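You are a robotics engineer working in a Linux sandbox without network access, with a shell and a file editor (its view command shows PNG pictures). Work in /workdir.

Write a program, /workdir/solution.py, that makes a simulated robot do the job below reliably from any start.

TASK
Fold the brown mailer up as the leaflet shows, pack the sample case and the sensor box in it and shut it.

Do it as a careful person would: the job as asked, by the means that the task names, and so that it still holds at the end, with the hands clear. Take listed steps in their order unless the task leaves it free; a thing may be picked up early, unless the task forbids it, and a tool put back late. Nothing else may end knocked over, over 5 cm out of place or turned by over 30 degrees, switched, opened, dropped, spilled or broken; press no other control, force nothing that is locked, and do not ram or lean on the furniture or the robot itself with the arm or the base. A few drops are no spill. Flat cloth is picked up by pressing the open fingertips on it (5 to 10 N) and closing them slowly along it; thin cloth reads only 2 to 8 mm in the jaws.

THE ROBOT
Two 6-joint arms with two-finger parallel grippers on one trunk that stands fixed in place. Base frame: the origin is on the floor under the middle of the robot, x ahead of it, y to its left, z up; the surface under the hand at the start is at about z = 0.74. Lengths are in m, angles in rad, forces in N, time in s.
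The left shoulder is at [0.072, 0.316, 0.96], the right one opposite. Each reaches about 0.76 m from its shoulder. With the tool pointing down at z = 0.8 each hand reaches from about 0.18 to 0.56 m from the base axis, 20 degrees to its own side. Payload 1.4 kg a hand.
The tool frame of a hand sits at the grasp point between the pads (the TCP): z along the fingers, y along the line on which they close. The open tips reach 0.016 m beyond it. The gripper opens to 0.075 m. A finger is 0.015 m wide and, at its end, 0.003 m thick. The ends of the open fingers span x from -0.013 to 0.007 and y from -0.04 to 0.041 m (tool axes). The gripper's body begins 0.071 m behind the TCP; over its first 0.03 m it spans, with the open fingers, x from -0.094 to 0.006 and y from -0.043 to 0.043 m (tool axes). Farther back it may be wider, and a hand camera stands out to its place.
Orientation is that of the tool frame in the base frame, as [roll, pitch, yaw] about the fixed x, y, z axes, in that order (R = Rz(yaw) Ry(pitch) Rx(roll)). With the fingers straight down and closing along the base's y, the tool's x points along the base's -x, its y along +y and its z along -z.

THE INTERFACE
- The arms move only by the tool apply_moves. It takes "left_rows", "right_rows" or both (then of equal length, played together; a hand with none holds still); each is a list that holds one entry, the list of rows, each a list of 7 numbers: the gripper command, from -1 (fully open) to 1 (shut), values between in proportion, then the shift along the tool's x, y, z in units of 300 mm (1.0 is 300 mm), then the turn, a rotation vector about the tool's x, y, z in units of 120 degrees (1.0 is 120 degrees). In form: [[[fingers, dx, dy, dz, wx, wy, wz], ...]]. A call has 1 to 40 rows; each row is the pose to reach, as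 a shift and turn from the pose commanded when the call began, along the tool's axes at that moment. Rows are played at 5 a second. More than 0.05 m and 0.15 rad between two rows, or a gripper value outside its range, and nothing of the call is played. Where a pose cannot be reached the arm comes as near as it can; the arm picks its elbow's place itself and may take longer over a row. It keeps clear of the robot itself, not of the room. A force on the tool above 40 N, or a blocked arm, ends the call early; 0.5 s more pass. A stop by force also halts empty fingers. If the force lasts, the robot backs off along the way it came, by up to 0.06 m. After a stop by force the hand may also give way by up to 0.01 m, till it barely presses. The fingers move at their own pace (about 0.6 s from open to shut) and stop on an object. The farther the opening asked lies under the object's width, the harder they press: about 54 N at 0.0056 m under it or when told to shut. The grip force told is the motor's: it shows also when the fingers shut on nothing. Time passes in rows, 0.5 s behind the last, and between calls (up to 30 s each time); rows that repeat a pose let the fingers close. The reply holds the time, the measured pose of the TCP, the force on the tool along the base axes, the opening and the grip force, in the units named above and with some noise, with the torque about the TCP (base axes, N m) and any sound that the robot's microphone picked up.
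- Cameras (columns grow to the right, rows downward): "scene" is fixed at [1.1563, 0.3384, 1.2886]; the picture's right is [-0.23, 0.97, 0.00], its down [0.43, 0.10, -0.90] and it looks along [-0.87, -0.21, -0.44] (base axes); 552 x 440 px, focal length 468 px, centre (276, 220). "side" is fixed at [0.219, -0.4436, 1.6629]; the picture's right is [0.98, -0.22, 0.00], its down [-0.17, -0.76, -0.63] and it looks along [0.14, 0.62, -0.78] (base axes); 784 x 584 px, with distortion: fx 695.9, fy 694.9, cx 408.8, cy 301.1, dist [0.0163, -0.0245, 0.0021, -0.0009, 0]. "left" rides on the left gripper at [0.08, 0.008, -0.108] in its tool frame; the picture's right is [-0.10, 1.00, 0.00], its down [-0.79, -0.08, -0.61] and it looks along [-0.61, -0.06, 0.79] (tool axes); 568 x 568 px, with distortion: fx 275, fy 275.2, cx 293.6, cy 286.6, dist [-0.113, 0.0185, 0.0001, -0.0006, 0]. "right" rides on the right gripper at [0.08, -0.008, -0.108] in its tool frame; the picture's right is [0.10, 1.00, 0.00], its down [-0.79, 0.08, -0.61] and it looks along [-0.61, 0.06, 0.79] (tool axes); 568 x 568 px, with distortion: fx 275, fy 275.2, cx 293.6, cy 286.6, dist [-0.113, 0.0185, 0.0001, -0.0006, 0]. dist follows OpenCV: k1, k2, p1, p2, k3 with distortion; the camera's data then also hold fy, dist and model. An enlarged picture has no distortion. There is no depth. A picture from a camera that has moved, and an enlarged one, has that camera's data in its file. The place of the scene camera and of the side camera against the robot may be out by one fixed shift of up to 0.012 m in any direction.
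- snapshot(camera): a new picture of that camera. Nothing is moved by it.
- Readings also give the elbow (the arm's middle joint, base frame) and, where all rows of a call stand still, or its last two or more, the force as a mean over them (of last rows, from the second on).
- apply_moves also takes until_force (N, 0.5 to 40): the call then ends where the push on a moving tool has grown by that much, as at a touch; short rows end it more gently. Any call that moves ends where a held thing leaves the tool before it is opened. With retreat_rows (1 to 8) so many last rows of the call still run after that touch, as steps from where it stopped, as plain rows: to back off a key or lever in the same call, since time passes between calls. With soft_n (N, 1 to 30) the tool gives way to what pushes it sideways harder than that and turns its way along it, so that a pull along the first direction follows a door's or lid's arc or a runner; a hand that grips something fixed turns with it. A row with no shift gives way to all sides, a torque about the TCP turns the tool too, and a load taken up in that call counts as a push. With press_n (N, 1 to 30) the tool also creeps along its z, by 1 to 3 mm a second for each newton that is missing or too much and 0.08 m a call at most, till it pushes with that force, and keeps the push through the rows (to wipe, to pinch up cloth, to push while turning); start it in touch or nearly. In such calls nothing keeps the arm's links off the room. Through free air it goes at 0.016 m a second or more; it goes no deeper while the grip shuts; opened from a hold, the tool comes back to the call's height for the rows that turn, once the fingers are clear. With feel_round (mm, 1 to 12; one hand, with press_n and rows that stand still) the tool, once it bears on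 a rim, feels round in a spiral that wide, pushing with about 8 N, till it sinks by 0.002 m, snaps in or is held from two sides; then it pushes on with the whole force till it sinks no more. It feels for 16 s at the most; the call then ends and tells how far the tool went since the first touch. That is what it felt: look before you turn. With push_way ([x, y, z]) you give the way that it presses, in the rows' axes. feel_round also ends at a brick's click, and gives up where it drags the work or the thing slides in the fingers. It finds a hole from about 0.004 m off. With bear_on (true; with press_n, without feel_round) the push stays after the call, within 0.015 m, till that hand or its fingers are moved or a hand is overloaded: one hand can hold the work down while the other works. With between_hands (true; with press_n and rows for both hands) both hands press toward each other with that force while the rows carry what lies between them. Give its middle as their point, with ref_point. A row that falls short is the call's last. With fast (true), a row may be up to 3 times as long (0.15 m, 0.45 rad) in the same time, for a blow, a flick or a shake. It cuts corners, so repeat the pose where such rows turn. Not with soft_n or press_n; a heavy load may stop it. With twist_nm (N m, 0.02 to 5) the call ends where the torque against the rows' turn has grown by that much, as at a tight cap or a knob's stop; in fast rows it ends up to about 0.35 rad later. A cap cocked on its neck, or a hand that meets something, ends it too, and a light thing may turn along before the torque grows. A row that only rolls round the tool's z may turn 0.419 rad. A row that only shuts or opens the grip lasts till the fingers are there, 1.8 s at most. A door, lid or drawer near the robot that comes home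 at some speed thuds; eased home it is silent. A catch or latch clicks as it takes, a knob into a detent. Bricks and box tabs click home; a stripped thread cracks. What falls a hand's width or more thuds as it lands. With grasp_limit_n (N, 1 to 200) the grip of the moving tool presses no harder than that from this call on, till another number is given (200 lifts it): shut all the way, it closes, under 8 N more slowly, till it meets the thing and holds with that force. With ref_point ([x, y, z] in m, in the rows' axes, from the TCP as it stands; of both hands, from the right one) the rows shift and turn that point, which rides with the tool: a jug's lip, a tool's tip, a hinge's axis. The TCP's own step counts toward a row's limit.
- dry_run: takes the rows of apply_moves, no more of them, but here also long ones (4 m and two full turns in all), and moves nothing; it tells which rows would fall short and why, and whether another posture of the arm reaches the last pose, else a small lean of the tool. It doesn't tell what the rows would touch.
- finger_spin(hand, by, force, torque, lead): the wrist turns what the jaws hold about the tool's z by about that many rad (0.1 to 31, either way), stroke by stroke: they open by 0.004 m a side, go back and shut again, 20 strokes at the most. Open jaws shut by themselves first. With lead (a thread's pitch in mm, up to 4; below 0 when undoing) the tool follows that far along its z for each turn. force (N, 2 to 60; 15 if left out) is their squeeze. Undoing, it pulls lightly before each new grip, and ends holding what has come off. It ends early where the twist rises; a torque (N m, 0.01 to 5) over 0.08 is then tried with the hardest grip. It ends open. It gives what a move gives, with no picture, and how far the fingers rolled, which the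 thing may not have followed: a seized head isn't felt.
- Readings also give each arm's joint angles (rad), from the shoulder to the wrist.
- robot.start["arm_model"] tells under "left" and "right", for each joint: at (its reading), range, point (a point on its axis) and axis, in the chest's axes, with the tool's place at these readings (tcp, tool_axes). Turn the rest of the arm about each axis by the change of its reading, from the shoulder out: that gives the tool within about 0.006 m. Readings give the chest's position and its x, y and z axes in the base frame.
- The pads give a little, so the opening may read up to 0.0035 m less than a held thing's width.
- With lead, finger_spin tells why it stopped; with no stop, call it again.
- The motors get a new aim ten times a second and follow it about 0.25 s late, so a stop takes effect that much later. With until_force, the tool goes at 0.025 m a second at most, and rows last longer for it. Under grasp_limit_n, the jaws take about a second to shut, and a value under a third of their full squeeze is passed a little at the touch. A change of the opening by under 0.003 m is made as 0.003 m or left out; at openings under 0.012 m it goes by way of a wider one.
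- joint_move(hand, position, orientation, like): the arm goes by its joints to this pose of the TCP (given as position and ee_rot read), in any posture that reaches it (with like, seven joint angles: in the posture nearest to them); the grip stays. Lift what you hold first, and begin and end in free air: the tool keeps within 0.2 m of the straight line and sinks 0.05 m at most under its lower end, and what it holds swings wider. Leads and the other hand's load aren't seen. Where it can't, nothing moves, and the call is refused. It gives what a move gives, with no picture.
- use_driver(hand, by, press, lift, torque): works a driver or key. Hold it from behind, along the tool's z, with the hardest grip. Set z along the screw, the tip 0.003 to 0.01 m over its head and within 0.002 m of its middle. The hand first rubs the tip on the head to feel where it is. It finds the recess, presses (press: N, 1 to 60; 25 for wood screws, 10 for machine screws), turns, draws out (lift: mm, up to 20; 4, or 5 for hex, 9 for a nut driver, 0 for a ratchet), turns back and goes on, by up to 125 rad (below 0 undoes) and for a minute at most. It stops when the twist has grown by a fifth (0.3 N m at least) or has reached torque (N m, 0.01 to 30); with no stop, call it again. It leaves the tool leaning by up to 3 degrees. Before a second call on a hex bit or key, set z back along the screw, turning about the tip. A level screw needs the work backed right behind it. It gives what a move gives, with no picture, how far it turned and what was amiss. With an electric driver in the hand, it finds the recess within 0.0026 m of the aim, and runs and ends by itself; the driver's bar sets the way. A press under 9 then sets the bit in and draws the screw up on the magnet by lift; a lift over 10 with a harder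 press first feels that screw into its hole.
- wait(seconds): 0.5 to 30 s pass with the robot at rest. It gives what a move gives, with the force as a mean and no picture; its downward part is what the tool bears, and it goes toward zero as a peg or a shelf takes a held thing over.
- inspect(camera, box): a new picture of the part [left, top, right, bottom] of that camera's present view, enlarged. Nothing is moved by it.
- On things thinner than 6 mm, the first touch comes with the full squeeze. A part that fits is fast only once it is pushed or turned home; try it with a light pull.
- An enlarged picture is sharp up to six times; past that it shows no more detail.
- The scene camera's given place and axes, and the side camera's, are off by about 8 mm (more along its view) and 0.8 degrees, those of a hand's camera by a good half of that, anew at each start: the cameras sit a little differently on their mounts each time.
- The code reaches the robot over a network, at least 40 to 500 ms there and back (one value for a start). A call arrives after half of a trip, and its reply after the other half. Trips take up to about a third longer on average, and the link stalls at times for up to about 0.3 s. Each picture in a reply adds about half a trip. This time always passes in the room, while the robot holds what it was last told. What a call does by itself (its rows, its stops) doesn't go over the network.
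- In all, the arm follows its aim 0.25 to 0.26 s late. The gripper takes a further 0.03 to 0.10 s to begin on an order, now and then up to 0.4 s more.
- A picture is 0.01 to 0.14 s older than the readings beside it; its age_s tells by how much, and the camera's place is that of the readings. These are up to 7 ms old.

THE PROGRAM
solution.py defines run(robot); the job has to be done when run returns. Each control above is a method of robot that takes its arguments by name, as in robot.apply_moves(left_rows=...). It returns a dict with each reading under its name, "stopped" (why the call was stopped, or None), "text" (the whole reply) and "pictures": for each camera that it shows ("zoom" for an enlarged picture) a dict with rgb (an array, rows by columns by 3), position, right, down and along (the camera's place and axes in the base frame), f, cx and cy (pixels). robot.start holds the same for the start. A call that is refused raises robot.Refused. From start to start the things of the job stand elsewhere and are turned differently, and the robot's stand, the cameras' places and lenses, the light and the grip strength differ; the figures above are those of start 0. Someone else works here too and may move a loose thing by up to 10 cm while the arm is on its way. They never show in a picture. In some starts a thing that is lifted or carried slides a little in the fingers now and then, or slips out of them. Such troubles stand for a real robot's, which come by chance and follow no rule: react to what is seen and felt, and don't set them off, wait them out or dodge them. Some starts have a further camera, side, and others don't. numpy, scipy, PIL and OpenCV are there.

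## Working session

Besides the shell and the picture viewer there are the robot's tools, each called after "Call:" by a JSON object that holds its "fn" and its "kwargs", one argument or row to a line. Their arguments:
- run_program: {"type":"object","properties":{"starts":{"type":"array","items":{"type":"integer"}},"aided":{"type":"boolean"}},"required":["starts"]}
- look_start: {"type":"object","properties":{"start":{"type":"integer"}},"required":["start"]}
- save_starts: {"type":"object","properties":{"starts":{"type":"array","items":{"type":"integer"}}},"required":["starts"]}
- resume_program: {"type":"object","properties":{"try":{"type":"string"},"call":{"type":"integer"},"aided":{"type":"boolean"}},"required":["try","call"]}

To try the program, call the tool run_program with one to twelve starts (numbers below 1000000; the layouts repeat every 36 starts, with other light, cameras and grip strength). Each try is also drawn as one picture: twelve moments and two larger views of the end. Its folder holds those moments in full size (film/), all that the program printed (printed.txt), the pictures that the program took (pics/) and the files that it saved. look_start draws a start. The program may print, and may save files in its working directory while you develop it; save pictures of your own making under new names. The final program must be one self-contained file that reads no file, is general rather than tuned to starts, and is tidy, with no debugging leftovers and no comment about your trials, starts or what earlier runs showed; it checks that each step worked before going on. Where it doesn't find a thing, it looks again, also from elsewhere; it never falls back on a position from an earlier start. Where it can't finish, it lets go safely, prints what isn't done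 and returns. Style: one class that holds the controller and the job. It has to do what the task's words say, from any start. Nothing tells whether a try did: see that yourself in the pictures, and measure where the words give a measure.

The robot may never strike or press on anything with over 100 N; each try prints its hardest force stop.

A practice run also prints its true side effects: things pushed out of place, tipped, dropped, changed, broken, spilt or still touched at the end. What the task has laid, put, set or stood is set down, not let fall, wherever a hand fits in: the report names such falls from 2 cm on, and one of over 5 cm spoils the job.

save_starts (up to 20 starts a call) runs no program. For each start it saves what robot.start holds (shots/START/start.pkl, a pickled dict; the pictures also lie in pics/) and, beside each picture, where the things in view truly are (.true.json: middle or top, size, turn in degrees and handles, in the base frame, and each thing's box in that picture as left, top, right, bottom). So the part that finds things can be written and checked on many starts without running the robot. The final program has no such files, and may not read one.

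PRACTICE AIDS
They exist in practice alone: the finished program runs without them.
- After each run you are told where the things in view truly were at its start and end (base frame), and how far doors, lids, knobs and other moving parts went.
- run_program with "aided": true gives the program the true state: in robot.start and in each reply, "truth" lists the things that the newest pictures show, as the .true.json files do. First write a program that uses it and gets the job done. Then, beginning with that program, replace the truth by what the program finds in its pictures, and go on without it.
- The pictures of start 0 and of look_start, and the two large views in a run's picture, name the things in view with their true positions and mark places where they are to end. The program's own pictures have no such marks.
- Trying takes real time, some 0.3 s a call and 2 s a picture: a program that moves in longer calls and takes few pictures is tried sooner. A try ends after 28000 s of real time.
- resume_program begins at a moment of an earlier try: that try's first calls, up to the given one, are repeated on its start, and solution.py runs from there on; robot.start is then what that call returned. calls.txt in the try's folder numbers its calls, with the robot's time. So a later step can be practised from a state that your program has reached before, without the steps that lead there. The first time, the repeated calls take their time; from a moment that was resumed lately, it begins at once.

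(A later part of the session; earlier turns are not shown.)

```bash
cd /workdir; cat src/d_job.py src/e_fold.py
```

```text
    # ------------------------------------------------------------ finding things

    def attempt(self, what, act, tries=4):
        """Do a step, and after a mishap let go, find the mailer again and repeat it."""
        for left in range(tries, 0, -1):
            try:
                return act()
            except RuntimeError as mishap:
                if left == 1:
                    raise
                print(f'Trying again to {what}: {mishap}.')
                self.let_go()
                self.find_mailer()

    def let_go(self):
        """Open the fingers a little, draw both hands back and take them out of the way."""
        for s in SIDES:
            if self.headroom(s, self.joints[s], self.gap[s]) < 25:
                self.grip(s, max(self.gap[s], min(self.read_gap(s) + 14, OPEN)), push=NO_PUSH, grasp_limit_n=200)
                self.go(s, self.by(s, (0, 0, 15), back=50))
        for s in sorted(SIDES, key=lambda t: self.route(t, self.posture(t, self.rest(t)[0]), self.gap[t])[1]):
            self.retire(s)

    def overview(self, sides=SIDES, aside=0):
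        """Pictures of the whole table."""
        pictures = []
        for s in sides:
            for eye, target, roll in (((330, -400, 380), (470, -500, 0), -40), ((270, -300, 380), (380, -350, 0), 40),
                                      ((330, -200, 380), (470, 100, 0), 40), ((330, -200, 380), (470, -50, 0), -40)):
                eye, target = np.multiply(eye, (1, s, 1)), np.multiply(target, (1, s, 1))
                self.travel(s, self.viewpoint(s, eye - aside * (X / 2 + Z), target, s * roll))
                pictures.append(self.shoot(s))
            self.retire(s)
        return pictures

    def search(self, thing, pictures, middle, spread):
        return hunt(self.views(pictures), marks(thing, self.scene), middle, spread, self.table if thing in ITEMS else None)

    def sight(self, s, *guesses, picture=None):
        """Look, and insist that the mailer is seen."""
        seen = self.look(s, *guesses, picture=picture)
        if seen['mailer'] < 0.5:
            raise RuntimeError('the mailer is not where it was')
        return seen

    def find_mailer(self):
        """Look the table over, and find where the mailer has got to and how it is folded."""
        for aside in (0, 60):
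            pictures, state, cov = self.overview(aside=aside), self.state.copy(), self.cov.copy()
            place, _ = self.search('mailer', pictures, self.value('mailer'), (160, 160, 60))
            pictures = self.clearest(pictures, planar(*place))[:3]
            self.refold(pictures, [self.value('mailer'), place])
            if np.mean([self.look(picture['hand'], picture=picture)['mailer'] for picture in pictures]) > 0.55:
                return
            self.state, self.cov = state, cov
        raise RuntimeError('cannot find the mailer')

    def clearest(self, pictures, box):
        """Pictures in the order of how much they show of the blank at a pose."""
        return sorted(pictures, key=lambda picture: -shade(self.views([picture]), 'card', carried(box, OUTLINE))[1].sum())

    def survey(self):
        """Find the flat blank, the items, and the free part of the table."""
        self.let_go()
        pictures = [picture for s in SIDES for picture in self.find_blank(s)]
        self.table = table_map(self.views(pictures), self.box)
        x, y, _ = TABLE_CELLS.transpose(2, 0, 1)
        self.depth = min(x[(self.table < 8) & (abs(y) < 150) & (x > 600)], default=900) + 4
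        self.note('depth',self.depth)
        for item in ITEMS:
            self.find_item(item, pictures)

    def find_blank(self, s):
        """Find the flat blank with a hand whose flaws are not known yet, and learn them roughly."""
        for aside in (0, 40, 80):
            pictures, state, cov = self.overview([s], aside), self.state.copy(), self.cov.copy()
            place, score = self.search('blank', pictures, (420, 50, 0), (260, 400, 180))
            self.note('blank',place,score)
            self.believe('mailer', place, (30, 30, 5))
            if min([self.look(s, picture=picture)['mailer'] for picture in self.clearest(pictures, self.box)][:2]) > 0.6:
                self.attempt('measure the hands against the blank', lambda: self.calibrate(s, 3))
                return pictures
            self.state, self.cov = state, cov
        raise RuntimeError('cannot find the mailer')

    def calibrate(self, s, count):
        """Look at the flat blank in varied postures, to learn where the hand and its camera truly are."""
        rng, middle, offers = np.random.default_rng(0), carried(self.box, (0, 60, 0)), []
        for _ in range(3000):
            R = lean(np.r_[polar(rng.uniform(0, 360)), 0], rng.uniform(-35, 5), -s * rng.uniform(-10, 40))
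            sight = R @ unit(TIP - self.mount[s][:3, 3] + 15 * X)
            T = pose(R, middle - sight * rng.uniform(230, 330) - R @ self.mount[s][:3, 3])
            q = self.posture(s, T)
            if len(offers) < 50 and leeway(q) > 0.08 and self.headroom(s, q, OPEN) > 30:
                offers.append((T, q))
            if len(offers) == 50:
                break
        chosen, tips = offers[:1], 0
        while chosen and len(chosen) < count:
            chosen.append(max(offers, key=lambda offer: min(np.linalg.norm(offer[1] - q) for _, q in chosen)))
        while chosen:
            T, _ = chosen.pop(int(np.argmin([abs(q - self.joints[s]).max() for _, q in chosen])))
            self.travel(s, (T, OPEN))
            picture = self.shoot(s)
            tips += self.find_fingertips(s, picture)
            if self.look(s, picture=picture)['mailer'] < 0.5:
                raise RuntimeError('the mailer is not where it was')
        self.retire(s)
        if tips < 2:
            raise RuntimeError('the fingertips did not show')

    def find_item(self, item, pictures=()):
        for aside in (None, 0, 40, 80)[not pictures:]:
            pictures = pictures if aside is None else self.overview(aside=aside)
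            place, score = self.search(item, pictures, (480, 50, 0), (350, 680, 180))
            self.note(item,place,score)
            if score > 0.55:
                return self.believe(item, (*place, 0), (6, 6, 6, 0.01))
        raise RuntimeError('cannot find the ' + item)

    # ------------------------------------------------------------ handling the items

    def grasps(self, item):
        """Ways to take an item across its width, as hand and tool pose in the item's frame, the upright first."""
        ways = grid(SIDES, SIDES, (0, 12, -12, 24, -24, 36, -36), (0, 6, -6, 12, -12), (0, 15, -15, 30, -30))
        for s, flip, along, across, offset in sorted(ways, key=lambda w: abs(w[2:]) @ (1, 3, 0.7)):
            R = lean(flip * X, along, across)
            low = (ITEMS[item][1] / 2 + 10) * abs(R[2, 1]) + 6 * abs(R[2, 0])
            yield int(s), pose(R, np.array([offset, 0, max(5, 2 + low)]) - R @ TIP)

    def grasp(self, item, upright=False):
        """The best grasp within reach for an item where it lies, or None."""
        place = planar(*self.value(item))
        for s, hold in self.grasps(item):
            if upright and hold[2, 2] > -0.999:
                return None
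            if all(self.reachable(s, pose(p=z * Z) @ place @ hold, OPEN) for z in (0, 45)):
                return s, hold
        return None

    def pick(self, item, upright=False):
        """Take an item off the table; gives the hand and the tool's pose in the item's frame."""
        for _ in range(6):
            way = self.grasp(item, upright) or self.grasp(item)
            if way is None:
                raise RuntimeError(f'the {item} is out of reach')
            (s, hold), before = way, self.value(item)
            if self.headroom(-s, self.joints[-s], self.gap[-s]) < 60:
                self.retire(-s)
            self.travel(s, (pose(p=45 * Z) @ planar(*before) @ hold, OPEN))
            self.doubt(item, (5, 5, 4, 0))
            if (self.look(s)[item] or 0) < 0.6:
                place, score = self.search(item, [self.shoot(s)], before[:3], (130, 130, 180))
                self.note(item,'near',place,score)
                self.believe(item, (*place, 0), (6, 6, 6, 0.01)) if score > 0.55 else self.find_item(item)
            elif np.linalg.norm(self.value(item) - before) < 12:
                T = planar(*self.value(item)) @ hold
                self.go(s, (pose(p=28 * Z) @ T, OPEN), (T, OPEN), step=7, hold=2)
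                self.grip(s, 0, hold=6, grasp_limit_n=12)
                self.rep(s,'grasp')
                if self.holds(s, item):
                    self.forget(item)
                    return s, hold
                self.grip(s, OPEN, grasp_limit_n=200)
                self.go(s, self.by(s, (0, 0, 45)))
        raise RuntimeError('cannot grasp the ' + item)

    def holds(self, s, item):
        return abs(self.read_gap(s) - ITEMS[item][1]) < 6

    def carry(self, s, item, *way, **options):
        self.go(s, *[(T, 0) for T in way], **options)
        if not self.holds(s, item):
            self.grip(s, OPEN, grasp_limit_n=200)
            self.go(s, self.by(s, (0, 0, 60)))
            self.retire(s)
            self.find_item(item)
            raise RuntimeError(f'the {item} slipped out')

    def slide_plan(self, goal):
        """Poses of the blank on its way to a goal; a long turn is made where the table has most room."""
        now = self.value('mailer')
        turn = wrapped(goal[2] - now[2])
        start, end = (carried(planar(*place), PIVOT)[:2] for place in (now, goal))
        stops = [np.r_[start, now[2]], np.r_[end, now[2] + turn]]
        if abs(turn) > 35:
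            middle = min(end[0], self.depth - 295), end[1]
            first = min(np.linalg.norm(middle - start) / 5, abs(turn) - 30) * np.sign(turn)
            stops[1:1] = np.r_[middle, now[2] + first], np.r_[middle, now[2] + turn - 25 * np.sign(turn)]
        path = [stops[0], *[p for a, b in zip(stops[:-1], stops[1:])
                            for p in np.linspace(a, b, int(abs((b - a) / (25, 25, 7)).max()) + 2)[1:]]]
        return [planar(*place) @ pose(p=-PIVOT) for place in path]

    def spare_place(self, item):
        """A function that tells how far a place for an item is from the mailer's way and from the table's edge."""
        outline = np.vstack([OUTLINE, grid((-200, 200), (-95, 95), [0])])
        swept = np.vstack([carried(T, outline)[:, :2] for T in self.slide_plan((self.flat_x, 0, -90))]
                          + [grid(range(260, 500, 20), (-265, 265))])

        def spare(place):
            corners = footprint(item, planar(*place))
            return np.linalg.norm(swept[:, None] - corners, axis=2).min(), sample(self.table, table_cell(corners)).min()

        return spare

    def swing(self, s, start, end):
        """Tool poses from one to another, turning the way that the wrist allows, without a dip."""
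        postures = np.linspace(self.posture(s, start), self.posture(s, end), 7)
        way = [actual(s, self.state[FLAWS[s]], q, np.zeros(6), NO_PUSH) for q in postures]
        return [pose(T[:3, :3], p) for T, p in zip(way, np.linspace(start[:3, 3], end[:3, 3], 7))]

    def park(self, item, s, hold):
        """Set a held item down out of the mailer's way, where it can be taken with an upright hand."""
        here, up = self.aim(s), pose(p=30 * Z)
        places = grid(range(240, 600, 20), -s * np.arange(240, 560, 15), range(0, 360, 30))
        room = np.array([*map(self.spare_place(item), places)])
        far = np.linalg.norm(places[:, :2] - SHOULDER[s][:2], axis=1)
        merit = np.minimum(np.minimum(room[:, 0], 3 * room[:, 1] - 30), 65) - np.maximum(far - 420, 0) / 2
        turned = abs(wrapped(places[:, 2] - flat(here @ np.linalg.inv(hold))[2]))
        merit -= np.linalg.norm(places[:, :2] - here[:2, 3], axis=1) / 40 + turned / 30
        for place in places[np.argsort(-merit)]:
            T = planar(*place) @ hold
            if self.reachable(s, T, 50) and all(self.reachable(s, P, 50) for P in self.swing(s, up @ here, up @ T)[2::2]):
                break
        self.note('park',place)
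        self.carry(s, item, up @ here, step=10)
        self.carry(s, item, *self.swing(s, up @ here, up @ T))
        self.carry(s, item, pose(p=-Z) @ T, step=5)
        self.grip(s, OPEN, grasp_limit_n=200)
        self.believe(item, (*place, 0), (6, 6, 6, 0.01))
        self.go(s, self.by(s, (0, 0, 60)))
        if (self.look(s)[item] or 0) < 0.5:
            self.find_item(item)
        self.retire(s)

    def clear_away(self):
        for item in ITEMS:
            if self.spare_place(item)(self.value(item))[0] < 35 or not self.grasp(item, upright=True):
                self.park(item, *self.pick(item))

    @property
    def flat_x(self):
        """How far from the robot the flat blank is worked on: its lid must stay short of what stands behind."""
        return max(np.clip(self.depth - 332, 325, 390), self.depth - 440)

    @property
    def wall_x(self):
        """How far from the robot the front wall is raised."""
        return max(390, self.flat_x)

    @property
    def tray_x(self):
        """How far from the robot the side walls are rolled: the floor must lie wholly on the table."""
        return max(365, self.depth - 464)



    # ------------------------------------------------------------ the flat blank

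    def holder(self, s, busy, line=0, aside=45):
        """A waypoint for pressing the blank down near a line y = const, with room for the other hand, or None."""
        def pressing(x, y, out, ahead, roll):
            R = lean(about(Z, s * roll) @ -X, ahead, -s * out)
            return pose(R, carried(self.box, (x, y, CARD)) + 7 * np.hypot(*R[:2, 2]) * Z - R @ TIP), 0

        def ways(waypoint):
            return {s: [(pose(p=45 * Z) @ waypoint[0], 0), waypoint, self.strained(s, waypoint, -28 * Z)], -s: busy}

        spots = np.vstack([grid((-80, -45, 0, 45, 80), (-98, -45, 0, 45, 98, 165)), grid((-140, 140), (-40, 0, 40))])
        usual = -aside * s * self.box[1, :2]
        spots = [(x, y, np.linalg.norm(usual - (x, y))) for x, y in spots if abs(y - line) < 95
                 and leeway(self.posture(s, pressing(x, y, 20, 0, 0)[0])) > -0.25]
        variants = sorted(itertools.product(spots, (20, 30, 10, 40, 0), (0, -15, 15, -30), (0, -45, 45)),
                          key=lambda v: v[0][2] / 4 + abs(v[1] - 20) + abs(v[2]) + abs(v[3]) / 3)
        return self.choose((pressing(x, y, *rest) for (x, y, _), *rest in variants), ways, 30)

    def bear_down(self, s, waypoint, force):
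        self.travel(s, (pose(p=25 * Z) @ waypoint[0], 0))
        self.go(s, waypoint, step=6, hold=0)
        self.press(s, -force * Z)

    def ease_off(self, s, height=45):
        if self.push[s].any():
            self.press(s, NO_PUSH, hold=2)
            self.go(s, self.by(s, height * Z), hold=0)

    def prying(self, panel, flip, lean_by):
        """Waypoints of the outer of the open fingers for each phase of creasing an ear or a side wall."""
        (hinge, edge, radius, slant, top, *_), out = CREASES[panel], panel[1] * X

        def arc(angle, radius, tilt=5, z=0):
            (cos, sin), R = polar(angle), lean(flip * TOWARD_ROBOT, panel[1] * tilt, lean_by)
            point = hinge + radius * (cos * out + sin * Z) + (z + 5 * abs(R[1, 2])) * Z
            return self.at(point, R, OPEN, TIP + np.sign(R[:, 1] @ out) * OPEN / 2 * Y)

        low, sweep = 1600 / edge, [arc(angle, radius, slant, 3 + slant / 10) for angle in np.linspace(0, top, 10)]
        return {'hover': [arc(self.value(panel) / 2, edge + 16, z=30)],
                'touch': [arc(0, edge + 12, z=12), arc(0, edge + 9, z=-1), arc(0, edge, z=-1)],
                'ease': [arc(0, edge, z=4)],
                'lift': [arc(low / 2, edge), arc(low, edge)],
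                'bend': [arc(angle, edge) for angle in np.linspace(low, 38, 4)[1:]],
                'sweep': [arc(35, edge + 25), arc(15, edge + 25, slant), arc(0, edge + 15, slant, 8), *sweep],
                'leave': [*sweep[-2:4:-1], arc(50, edge + 15, slant), arc(55, edge + 30, 15, 10)]}

    def plan_crease(self, panel):
        """Hand, its phases and the other hand's hold for creasing a panel where the blank lies, or None."""
        def busy(phases):
            return [*phases['hover'], phases['touch'][-1], *phases['sweep'][1:3], phases['sweep'][-1]]

        hinge = CREASES[panel][0]
        for s in sorted(SIDES, key=lambda t: np.linalg.norm(SHOULDER[t] - carried(self.box, hinge * (1.4, 1, 0)))):
            ways = (self.prying(panel, flip, lean_by) for lean_by in (0, 10, -10, 20, -20, 30, -30) for flip in SIDES)
            phases = self.choose(ways, lambda phases: {s: busy(phases)})
            held = self.push[-s].any() and abs(self.fingertip(-s)[1] - hinge[1]) < 102
            if phases and held and self.spare({s: busy(phases), -s: [self.by(-s)]}) > 20:
                return s, phases, self.by(-s)
            hold = phases and self.holder(-s, busy(phases), hinge[1])
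            if hold:
                return s, phases, hold
        return None

    def creased(self, panel):
        return self.value(panel) > 0.75 * CREASES[panel][-1]

    def crease(self, panel):
        """While one hand holds the blank down, lift an ear or a side wall by its edge and bend it over till it stays up."""
        out, (*_, least, rest) = panel[1] * X, CREASES[panel]
        for force in least + np.array([0, 1.5, 3, 0]):
            if self.creased(panel):
                return
            plan = self.plan_crease(panel)
            if plan is None:
                raise RuntimeError(f'the {panel[0]} is out of reach')
            s, phases, hold = plan
            before = np.linalg.inv(self.box)
            if not (self.push[-s].any() and np.allclose(hold[0], self.aim(-s))):
                for t in SIDES:
                    self.ease_off(t)
                self.approach({s: self.shifted(*phases['hover'], 30 * Z), -s: self.shifted(hold, 25 * Z)})
                self.sight(-s)
                self.bear_down(-s, (self.box @ before @ hold[0], 0), 28)
            self.travel(s, *phases['hover'])
            self.doubt('mailer', NUDGED)
            self.sight(s)
            phases = {name: [(self.box @ before @ T, gap) for T, gap in way] for name, way in phases.items()}
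            if self.value(panel) < 10:
                self.go(s, *phases['touch'], step=3, hold=0)
                self.press(s, -force * out - 2 * Z)
                self.rep(s,'edge')
                if self.lag(s) @ out < -10:
                    raise RuntimeError('the finger missed the edge, or the blank slid')
                self.go(s, *phases['ease'], push=-force * (out + 0.2 * Z), step=0.7, hold=0)
                self.peek(s,'eased')
                self.go(s, *phases['lift'], push=-force * (out + 0.2 * Z), step=8, hold=0)
                self.go(s, *phases['bend'], push=-2.5 * out, step=8)
                self.rep(s,'pried')
            self.go(s, *phases['sweep'][:3], push=NO_PUSH, hold=0)
            self.go(s, *phases['sweep'][3:], step=10)
            self.rep(s,'swept')
            self.go(s, *phases['leave'], step=15)
            self.expect({panel: rest}, 8)
            self.doubt(PANELS[panel][0] if panel in EARS else ('ridge', panel[1]), 1 if panel in EARS else 5)
            self.sight(s, {}, {panel: rest / 2}, {panel: 5})
        if not self.creased(panel):
            raise RuntimeError(f'the {panel[0]} does not stay up')

    def by_ear(self, ear, lean_by, flip=1, depth=35, along=35):
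        """Waypoints, by the angles of the ear and its wall, for a hand that pinches an ear from its free end."""
        wall, s = ear[0].split()[0], ear[1]
        point = s * (105 + depth), (66.5 + along) * (1 if wall == 'back' else -1)
        way = np.array([-s, -1]) * polar(lean_by)

        def pinch(angle, wall_angle=self.value(wall), gap=0, back=0):
            return self.pinching(ear, {wall: wall_angle, ear: angle}, point, way, (0, -flip), gap, back)

        return pinch

    def take(self, s, pinch, *angles, back=45):
        """Close the fingers on a panel, after a look from just short of it."""
        self.travel(s, pinch(*angles, gap=56, back=back))
        self.doubt('mailer', NUDGED / 2)
        self.sight(s)
        self.go(s, pinch(*angles, gap=56), step=10, hold=0)
        self.go(s, pinch(*angles), hold=4)
        self.rep(s,'pinch')
        self.check_pinch(s)

    def check_pinch(self, s):
        if not 0.8 < self.read_gap(s) < 5:
            raise RuntimeError('the fingers missed the card')

    def release(self, s, waypoint, gap=56, back=45):
        self.go(s, waypoint, step=10, hold=0)
        self.go(s, (waypoint[0], gap), push=NO_PUSH, hold=3)
        self.go(s, self.by(s, back=back))

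    def along(self, way, poses):
        """Waypoints that keep their place on the mailer while it goes through poses."""
        return [(pose_ @ np.linalg.inv(self.box) @ T, gap) for (T, gap), pose_ in zip(way, poses)]

    def lies_at(self, x, slack):
        """Whether the mailer lies square before the robot, x away."""
        miss = self.value('mailer') - (x, 0, -90)
        return (abs(np.r_[miss[:2], wrapped(miss[2])]) < slack * np.array([7, 12, 2.5])).all()

    def toward(self, x, count, lateness=1):
        """Poses of the mailer on its way to lying square before the robot, x away."""
        now = self.value('mailer')
        way = np.array([x - now[0], -now[1], wrapped(-90 - now[2])])
        return [planar(*now + way * (k / count) ** lateness) for k in range(1, count + 1)]

    def haul(self, ways, poses, **options):
        """Take the mailer, which the hands pinch, through poses on the table, and the hands through waypoints on it."""
        self.move({s: self.along(way, poses) for s, way in ways.items()}, **{'step': 14, 'turn': 4, **options})
        self.state[SCENE][:3] = flat(poses[-1])
        self.doubt('mailer', NUDGED * 1.5)

    def plan_haul(self, plan):
        """The ear, hand and pinch that take the blank farthest along a plan, the ear's angle, and how far."""
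        offers = []
        for ear in EARS:
            raised = self.value(ear) > 50
            if not raised and (carried(self.box, CREASES[ear][0] + 65 * ear[1] * X)[0] < self.depth - 530
                               or self.plan_crease(ear) is None):
                continue
            for lean_by, angle, flip, s in itertools.product((0, 15, -15, 30, -30), (85, 65, 105), SIDES, SIDES):
                pinch = self.by_ear(ear, lean_by, flip)
                way = [[pinch(angle), pinch(75, gap=56, back=45)], [pinch(angle), pinch(angle, gap=56, back=45)]]
                count = len([*itertools.takewhile(lambda T: self.spare(
                    {s: self.along(way[T is not plan[0]], [T, T])}) > 15, plan)])
                offers.append((count - (not raised) * min(2, count / 3), ear, s, pinch, angle, count))
                if count == len(plan):
                    break
        offers = [offer for offer in offers if offer[-1] >= min(len(plan), 5)]
        return max(offers, key=lambda offer: offer[0])[1:] if offers else None

    def shoves(self, goal):
        """Pushes on the blank's rim, as the fingertip's track and the blank's poses, the most helpful first."""
        offers, items = [], placed(self.scene)
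        for x, y, u, v in RIM:
            point, way = np.array([x, y, 0]), -np.array([u, v, 0])
            turn = np.cross(point - PIVOT, way)[2] / 150 ** 2
            step = pose(p=PIVOT) @ planar(*way[:2], np.degrees(turn)) @ pose(p=-PIVOT)
            step = np.linalg.matrix_power(step, int(20 / (1 + (150 * turn) ** 2)))
            poses = [self.box]
            while len(poses) < 7:
                poses.append(poses[-1] @ step)
                outline = carried(poses[-1], OUTLINE)
                if outline[:, 0].max() > self.depth - 5 or min(
                        from_things(np.c_[outline, np.zeros(len(outline))], items)[len(PANELS):]) < 12:
                    break
                track = np.array([carried(self.box, point - 20 * way), *[carried(T, point - 5 * way) for T in poses]])
                if sample(self.table, table_cell(track)).min() > 15 and len(poses) > 2:
                    offers.append((np.square(outline - carried(goal, OUTLINE)).mean(), track, poses[-1]))
        return [offer[1:] for offer in sorted(offers, key=lambda offer: offer[0])]

    def shove(self, goal):
        """Push the blank some way toward a pose with the shut fingertips, which trail on the table."""
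        for track, after in self.shoves(goal):
            def trailing(s, tilt, roll):
                R = lean(about(Z, roll) @ unit(SHOULDER[s] - track[0]), *tilt * unit(track[-1] - track[0])[:2])
                return s, [(pose(R, point + 7 * np.hypot(*R[:2, 2]) * Z - R @ TIP), 0) for point in track]

            variants = itertools.starmap(trailing, itertools.product(SIDES, (12, 24), (0, 60, -60)))
            s, way = self.choose(variants, lambda variant: dict([variant])) or (None, None)
            if way and self.headroom(s, self.posture(s, pose(p=30 * Z) @ way[0][0]), 0) > 15:
                break
        else:
            raise RuntimeError('the blank is out of reach')
        self.retire(-s)
        self.bear_down(s, way[0], 2.5)
        self.rep(s,'down')
        self.go(s, *way[1:], step=7)
        self.rep(s,'shoved')
        self.ease_off(s)
        self.retire(s)
        place, _ = self.search('blank', [self.shoot(t) for t in SIDES], flat(after), (70, 70, 25))
        self.believe('mailer', place, (10, 10, 3))
        for t in SIDES:
            self.sight(t)

    def place_blank(self, slack=1):
        """Bring the flat blank before the robot with its lid pointing away, leading it by a raised ear."""
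        goal = np.array([self.flat_x, 0, -90])
        for _ in range(16):
            if self.lies_at(self.flat_x, slack):
                return
            slack = 1
            self.tell=False
            plan = self.slide_plan(goal)
            for t in SIDES:
                self.ease_off(t)
            offer = self.plan_haul(plan)
            if offer is None:
                self.note('shove',self.value('mailer'))
                self.shove(plan[:7][-1])
                continue
            ear, s, pinch, angle, count = offer
            self.tell=True; self.note('haul',ear,s,angle,count,len(self.slide_plan(goal)))
            self.crease(ear)
            for t in SIDES:
                self.ease_off(t)
            self.retire(-s)
            self.take(s, pinch, 75)
            self.go(s, pinch(angle), hold=0)
            self.haul({s: [pinch(angle)] * count}, self.slide_plan(goal)[:count], hold=2)
            self.rep(s,'hauled')
            self.release(s, pinch(angle))
            self.doubt(ear, 5)
            self.sight(s)
        raise RuntimeError('the blank does not come into place')

    def crease_blank(self):
        """Place the blank, and crease its ears and side walls."""
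        self.place_blank()
        for panel in (*EARS, ('outer', RIGHT), ('outer', LEFT)):
            if not self.creased(panel):
                self.place_blank(3)
                self.crease(panel)
        for s in SIDES:
            self.ease_off(s)
```

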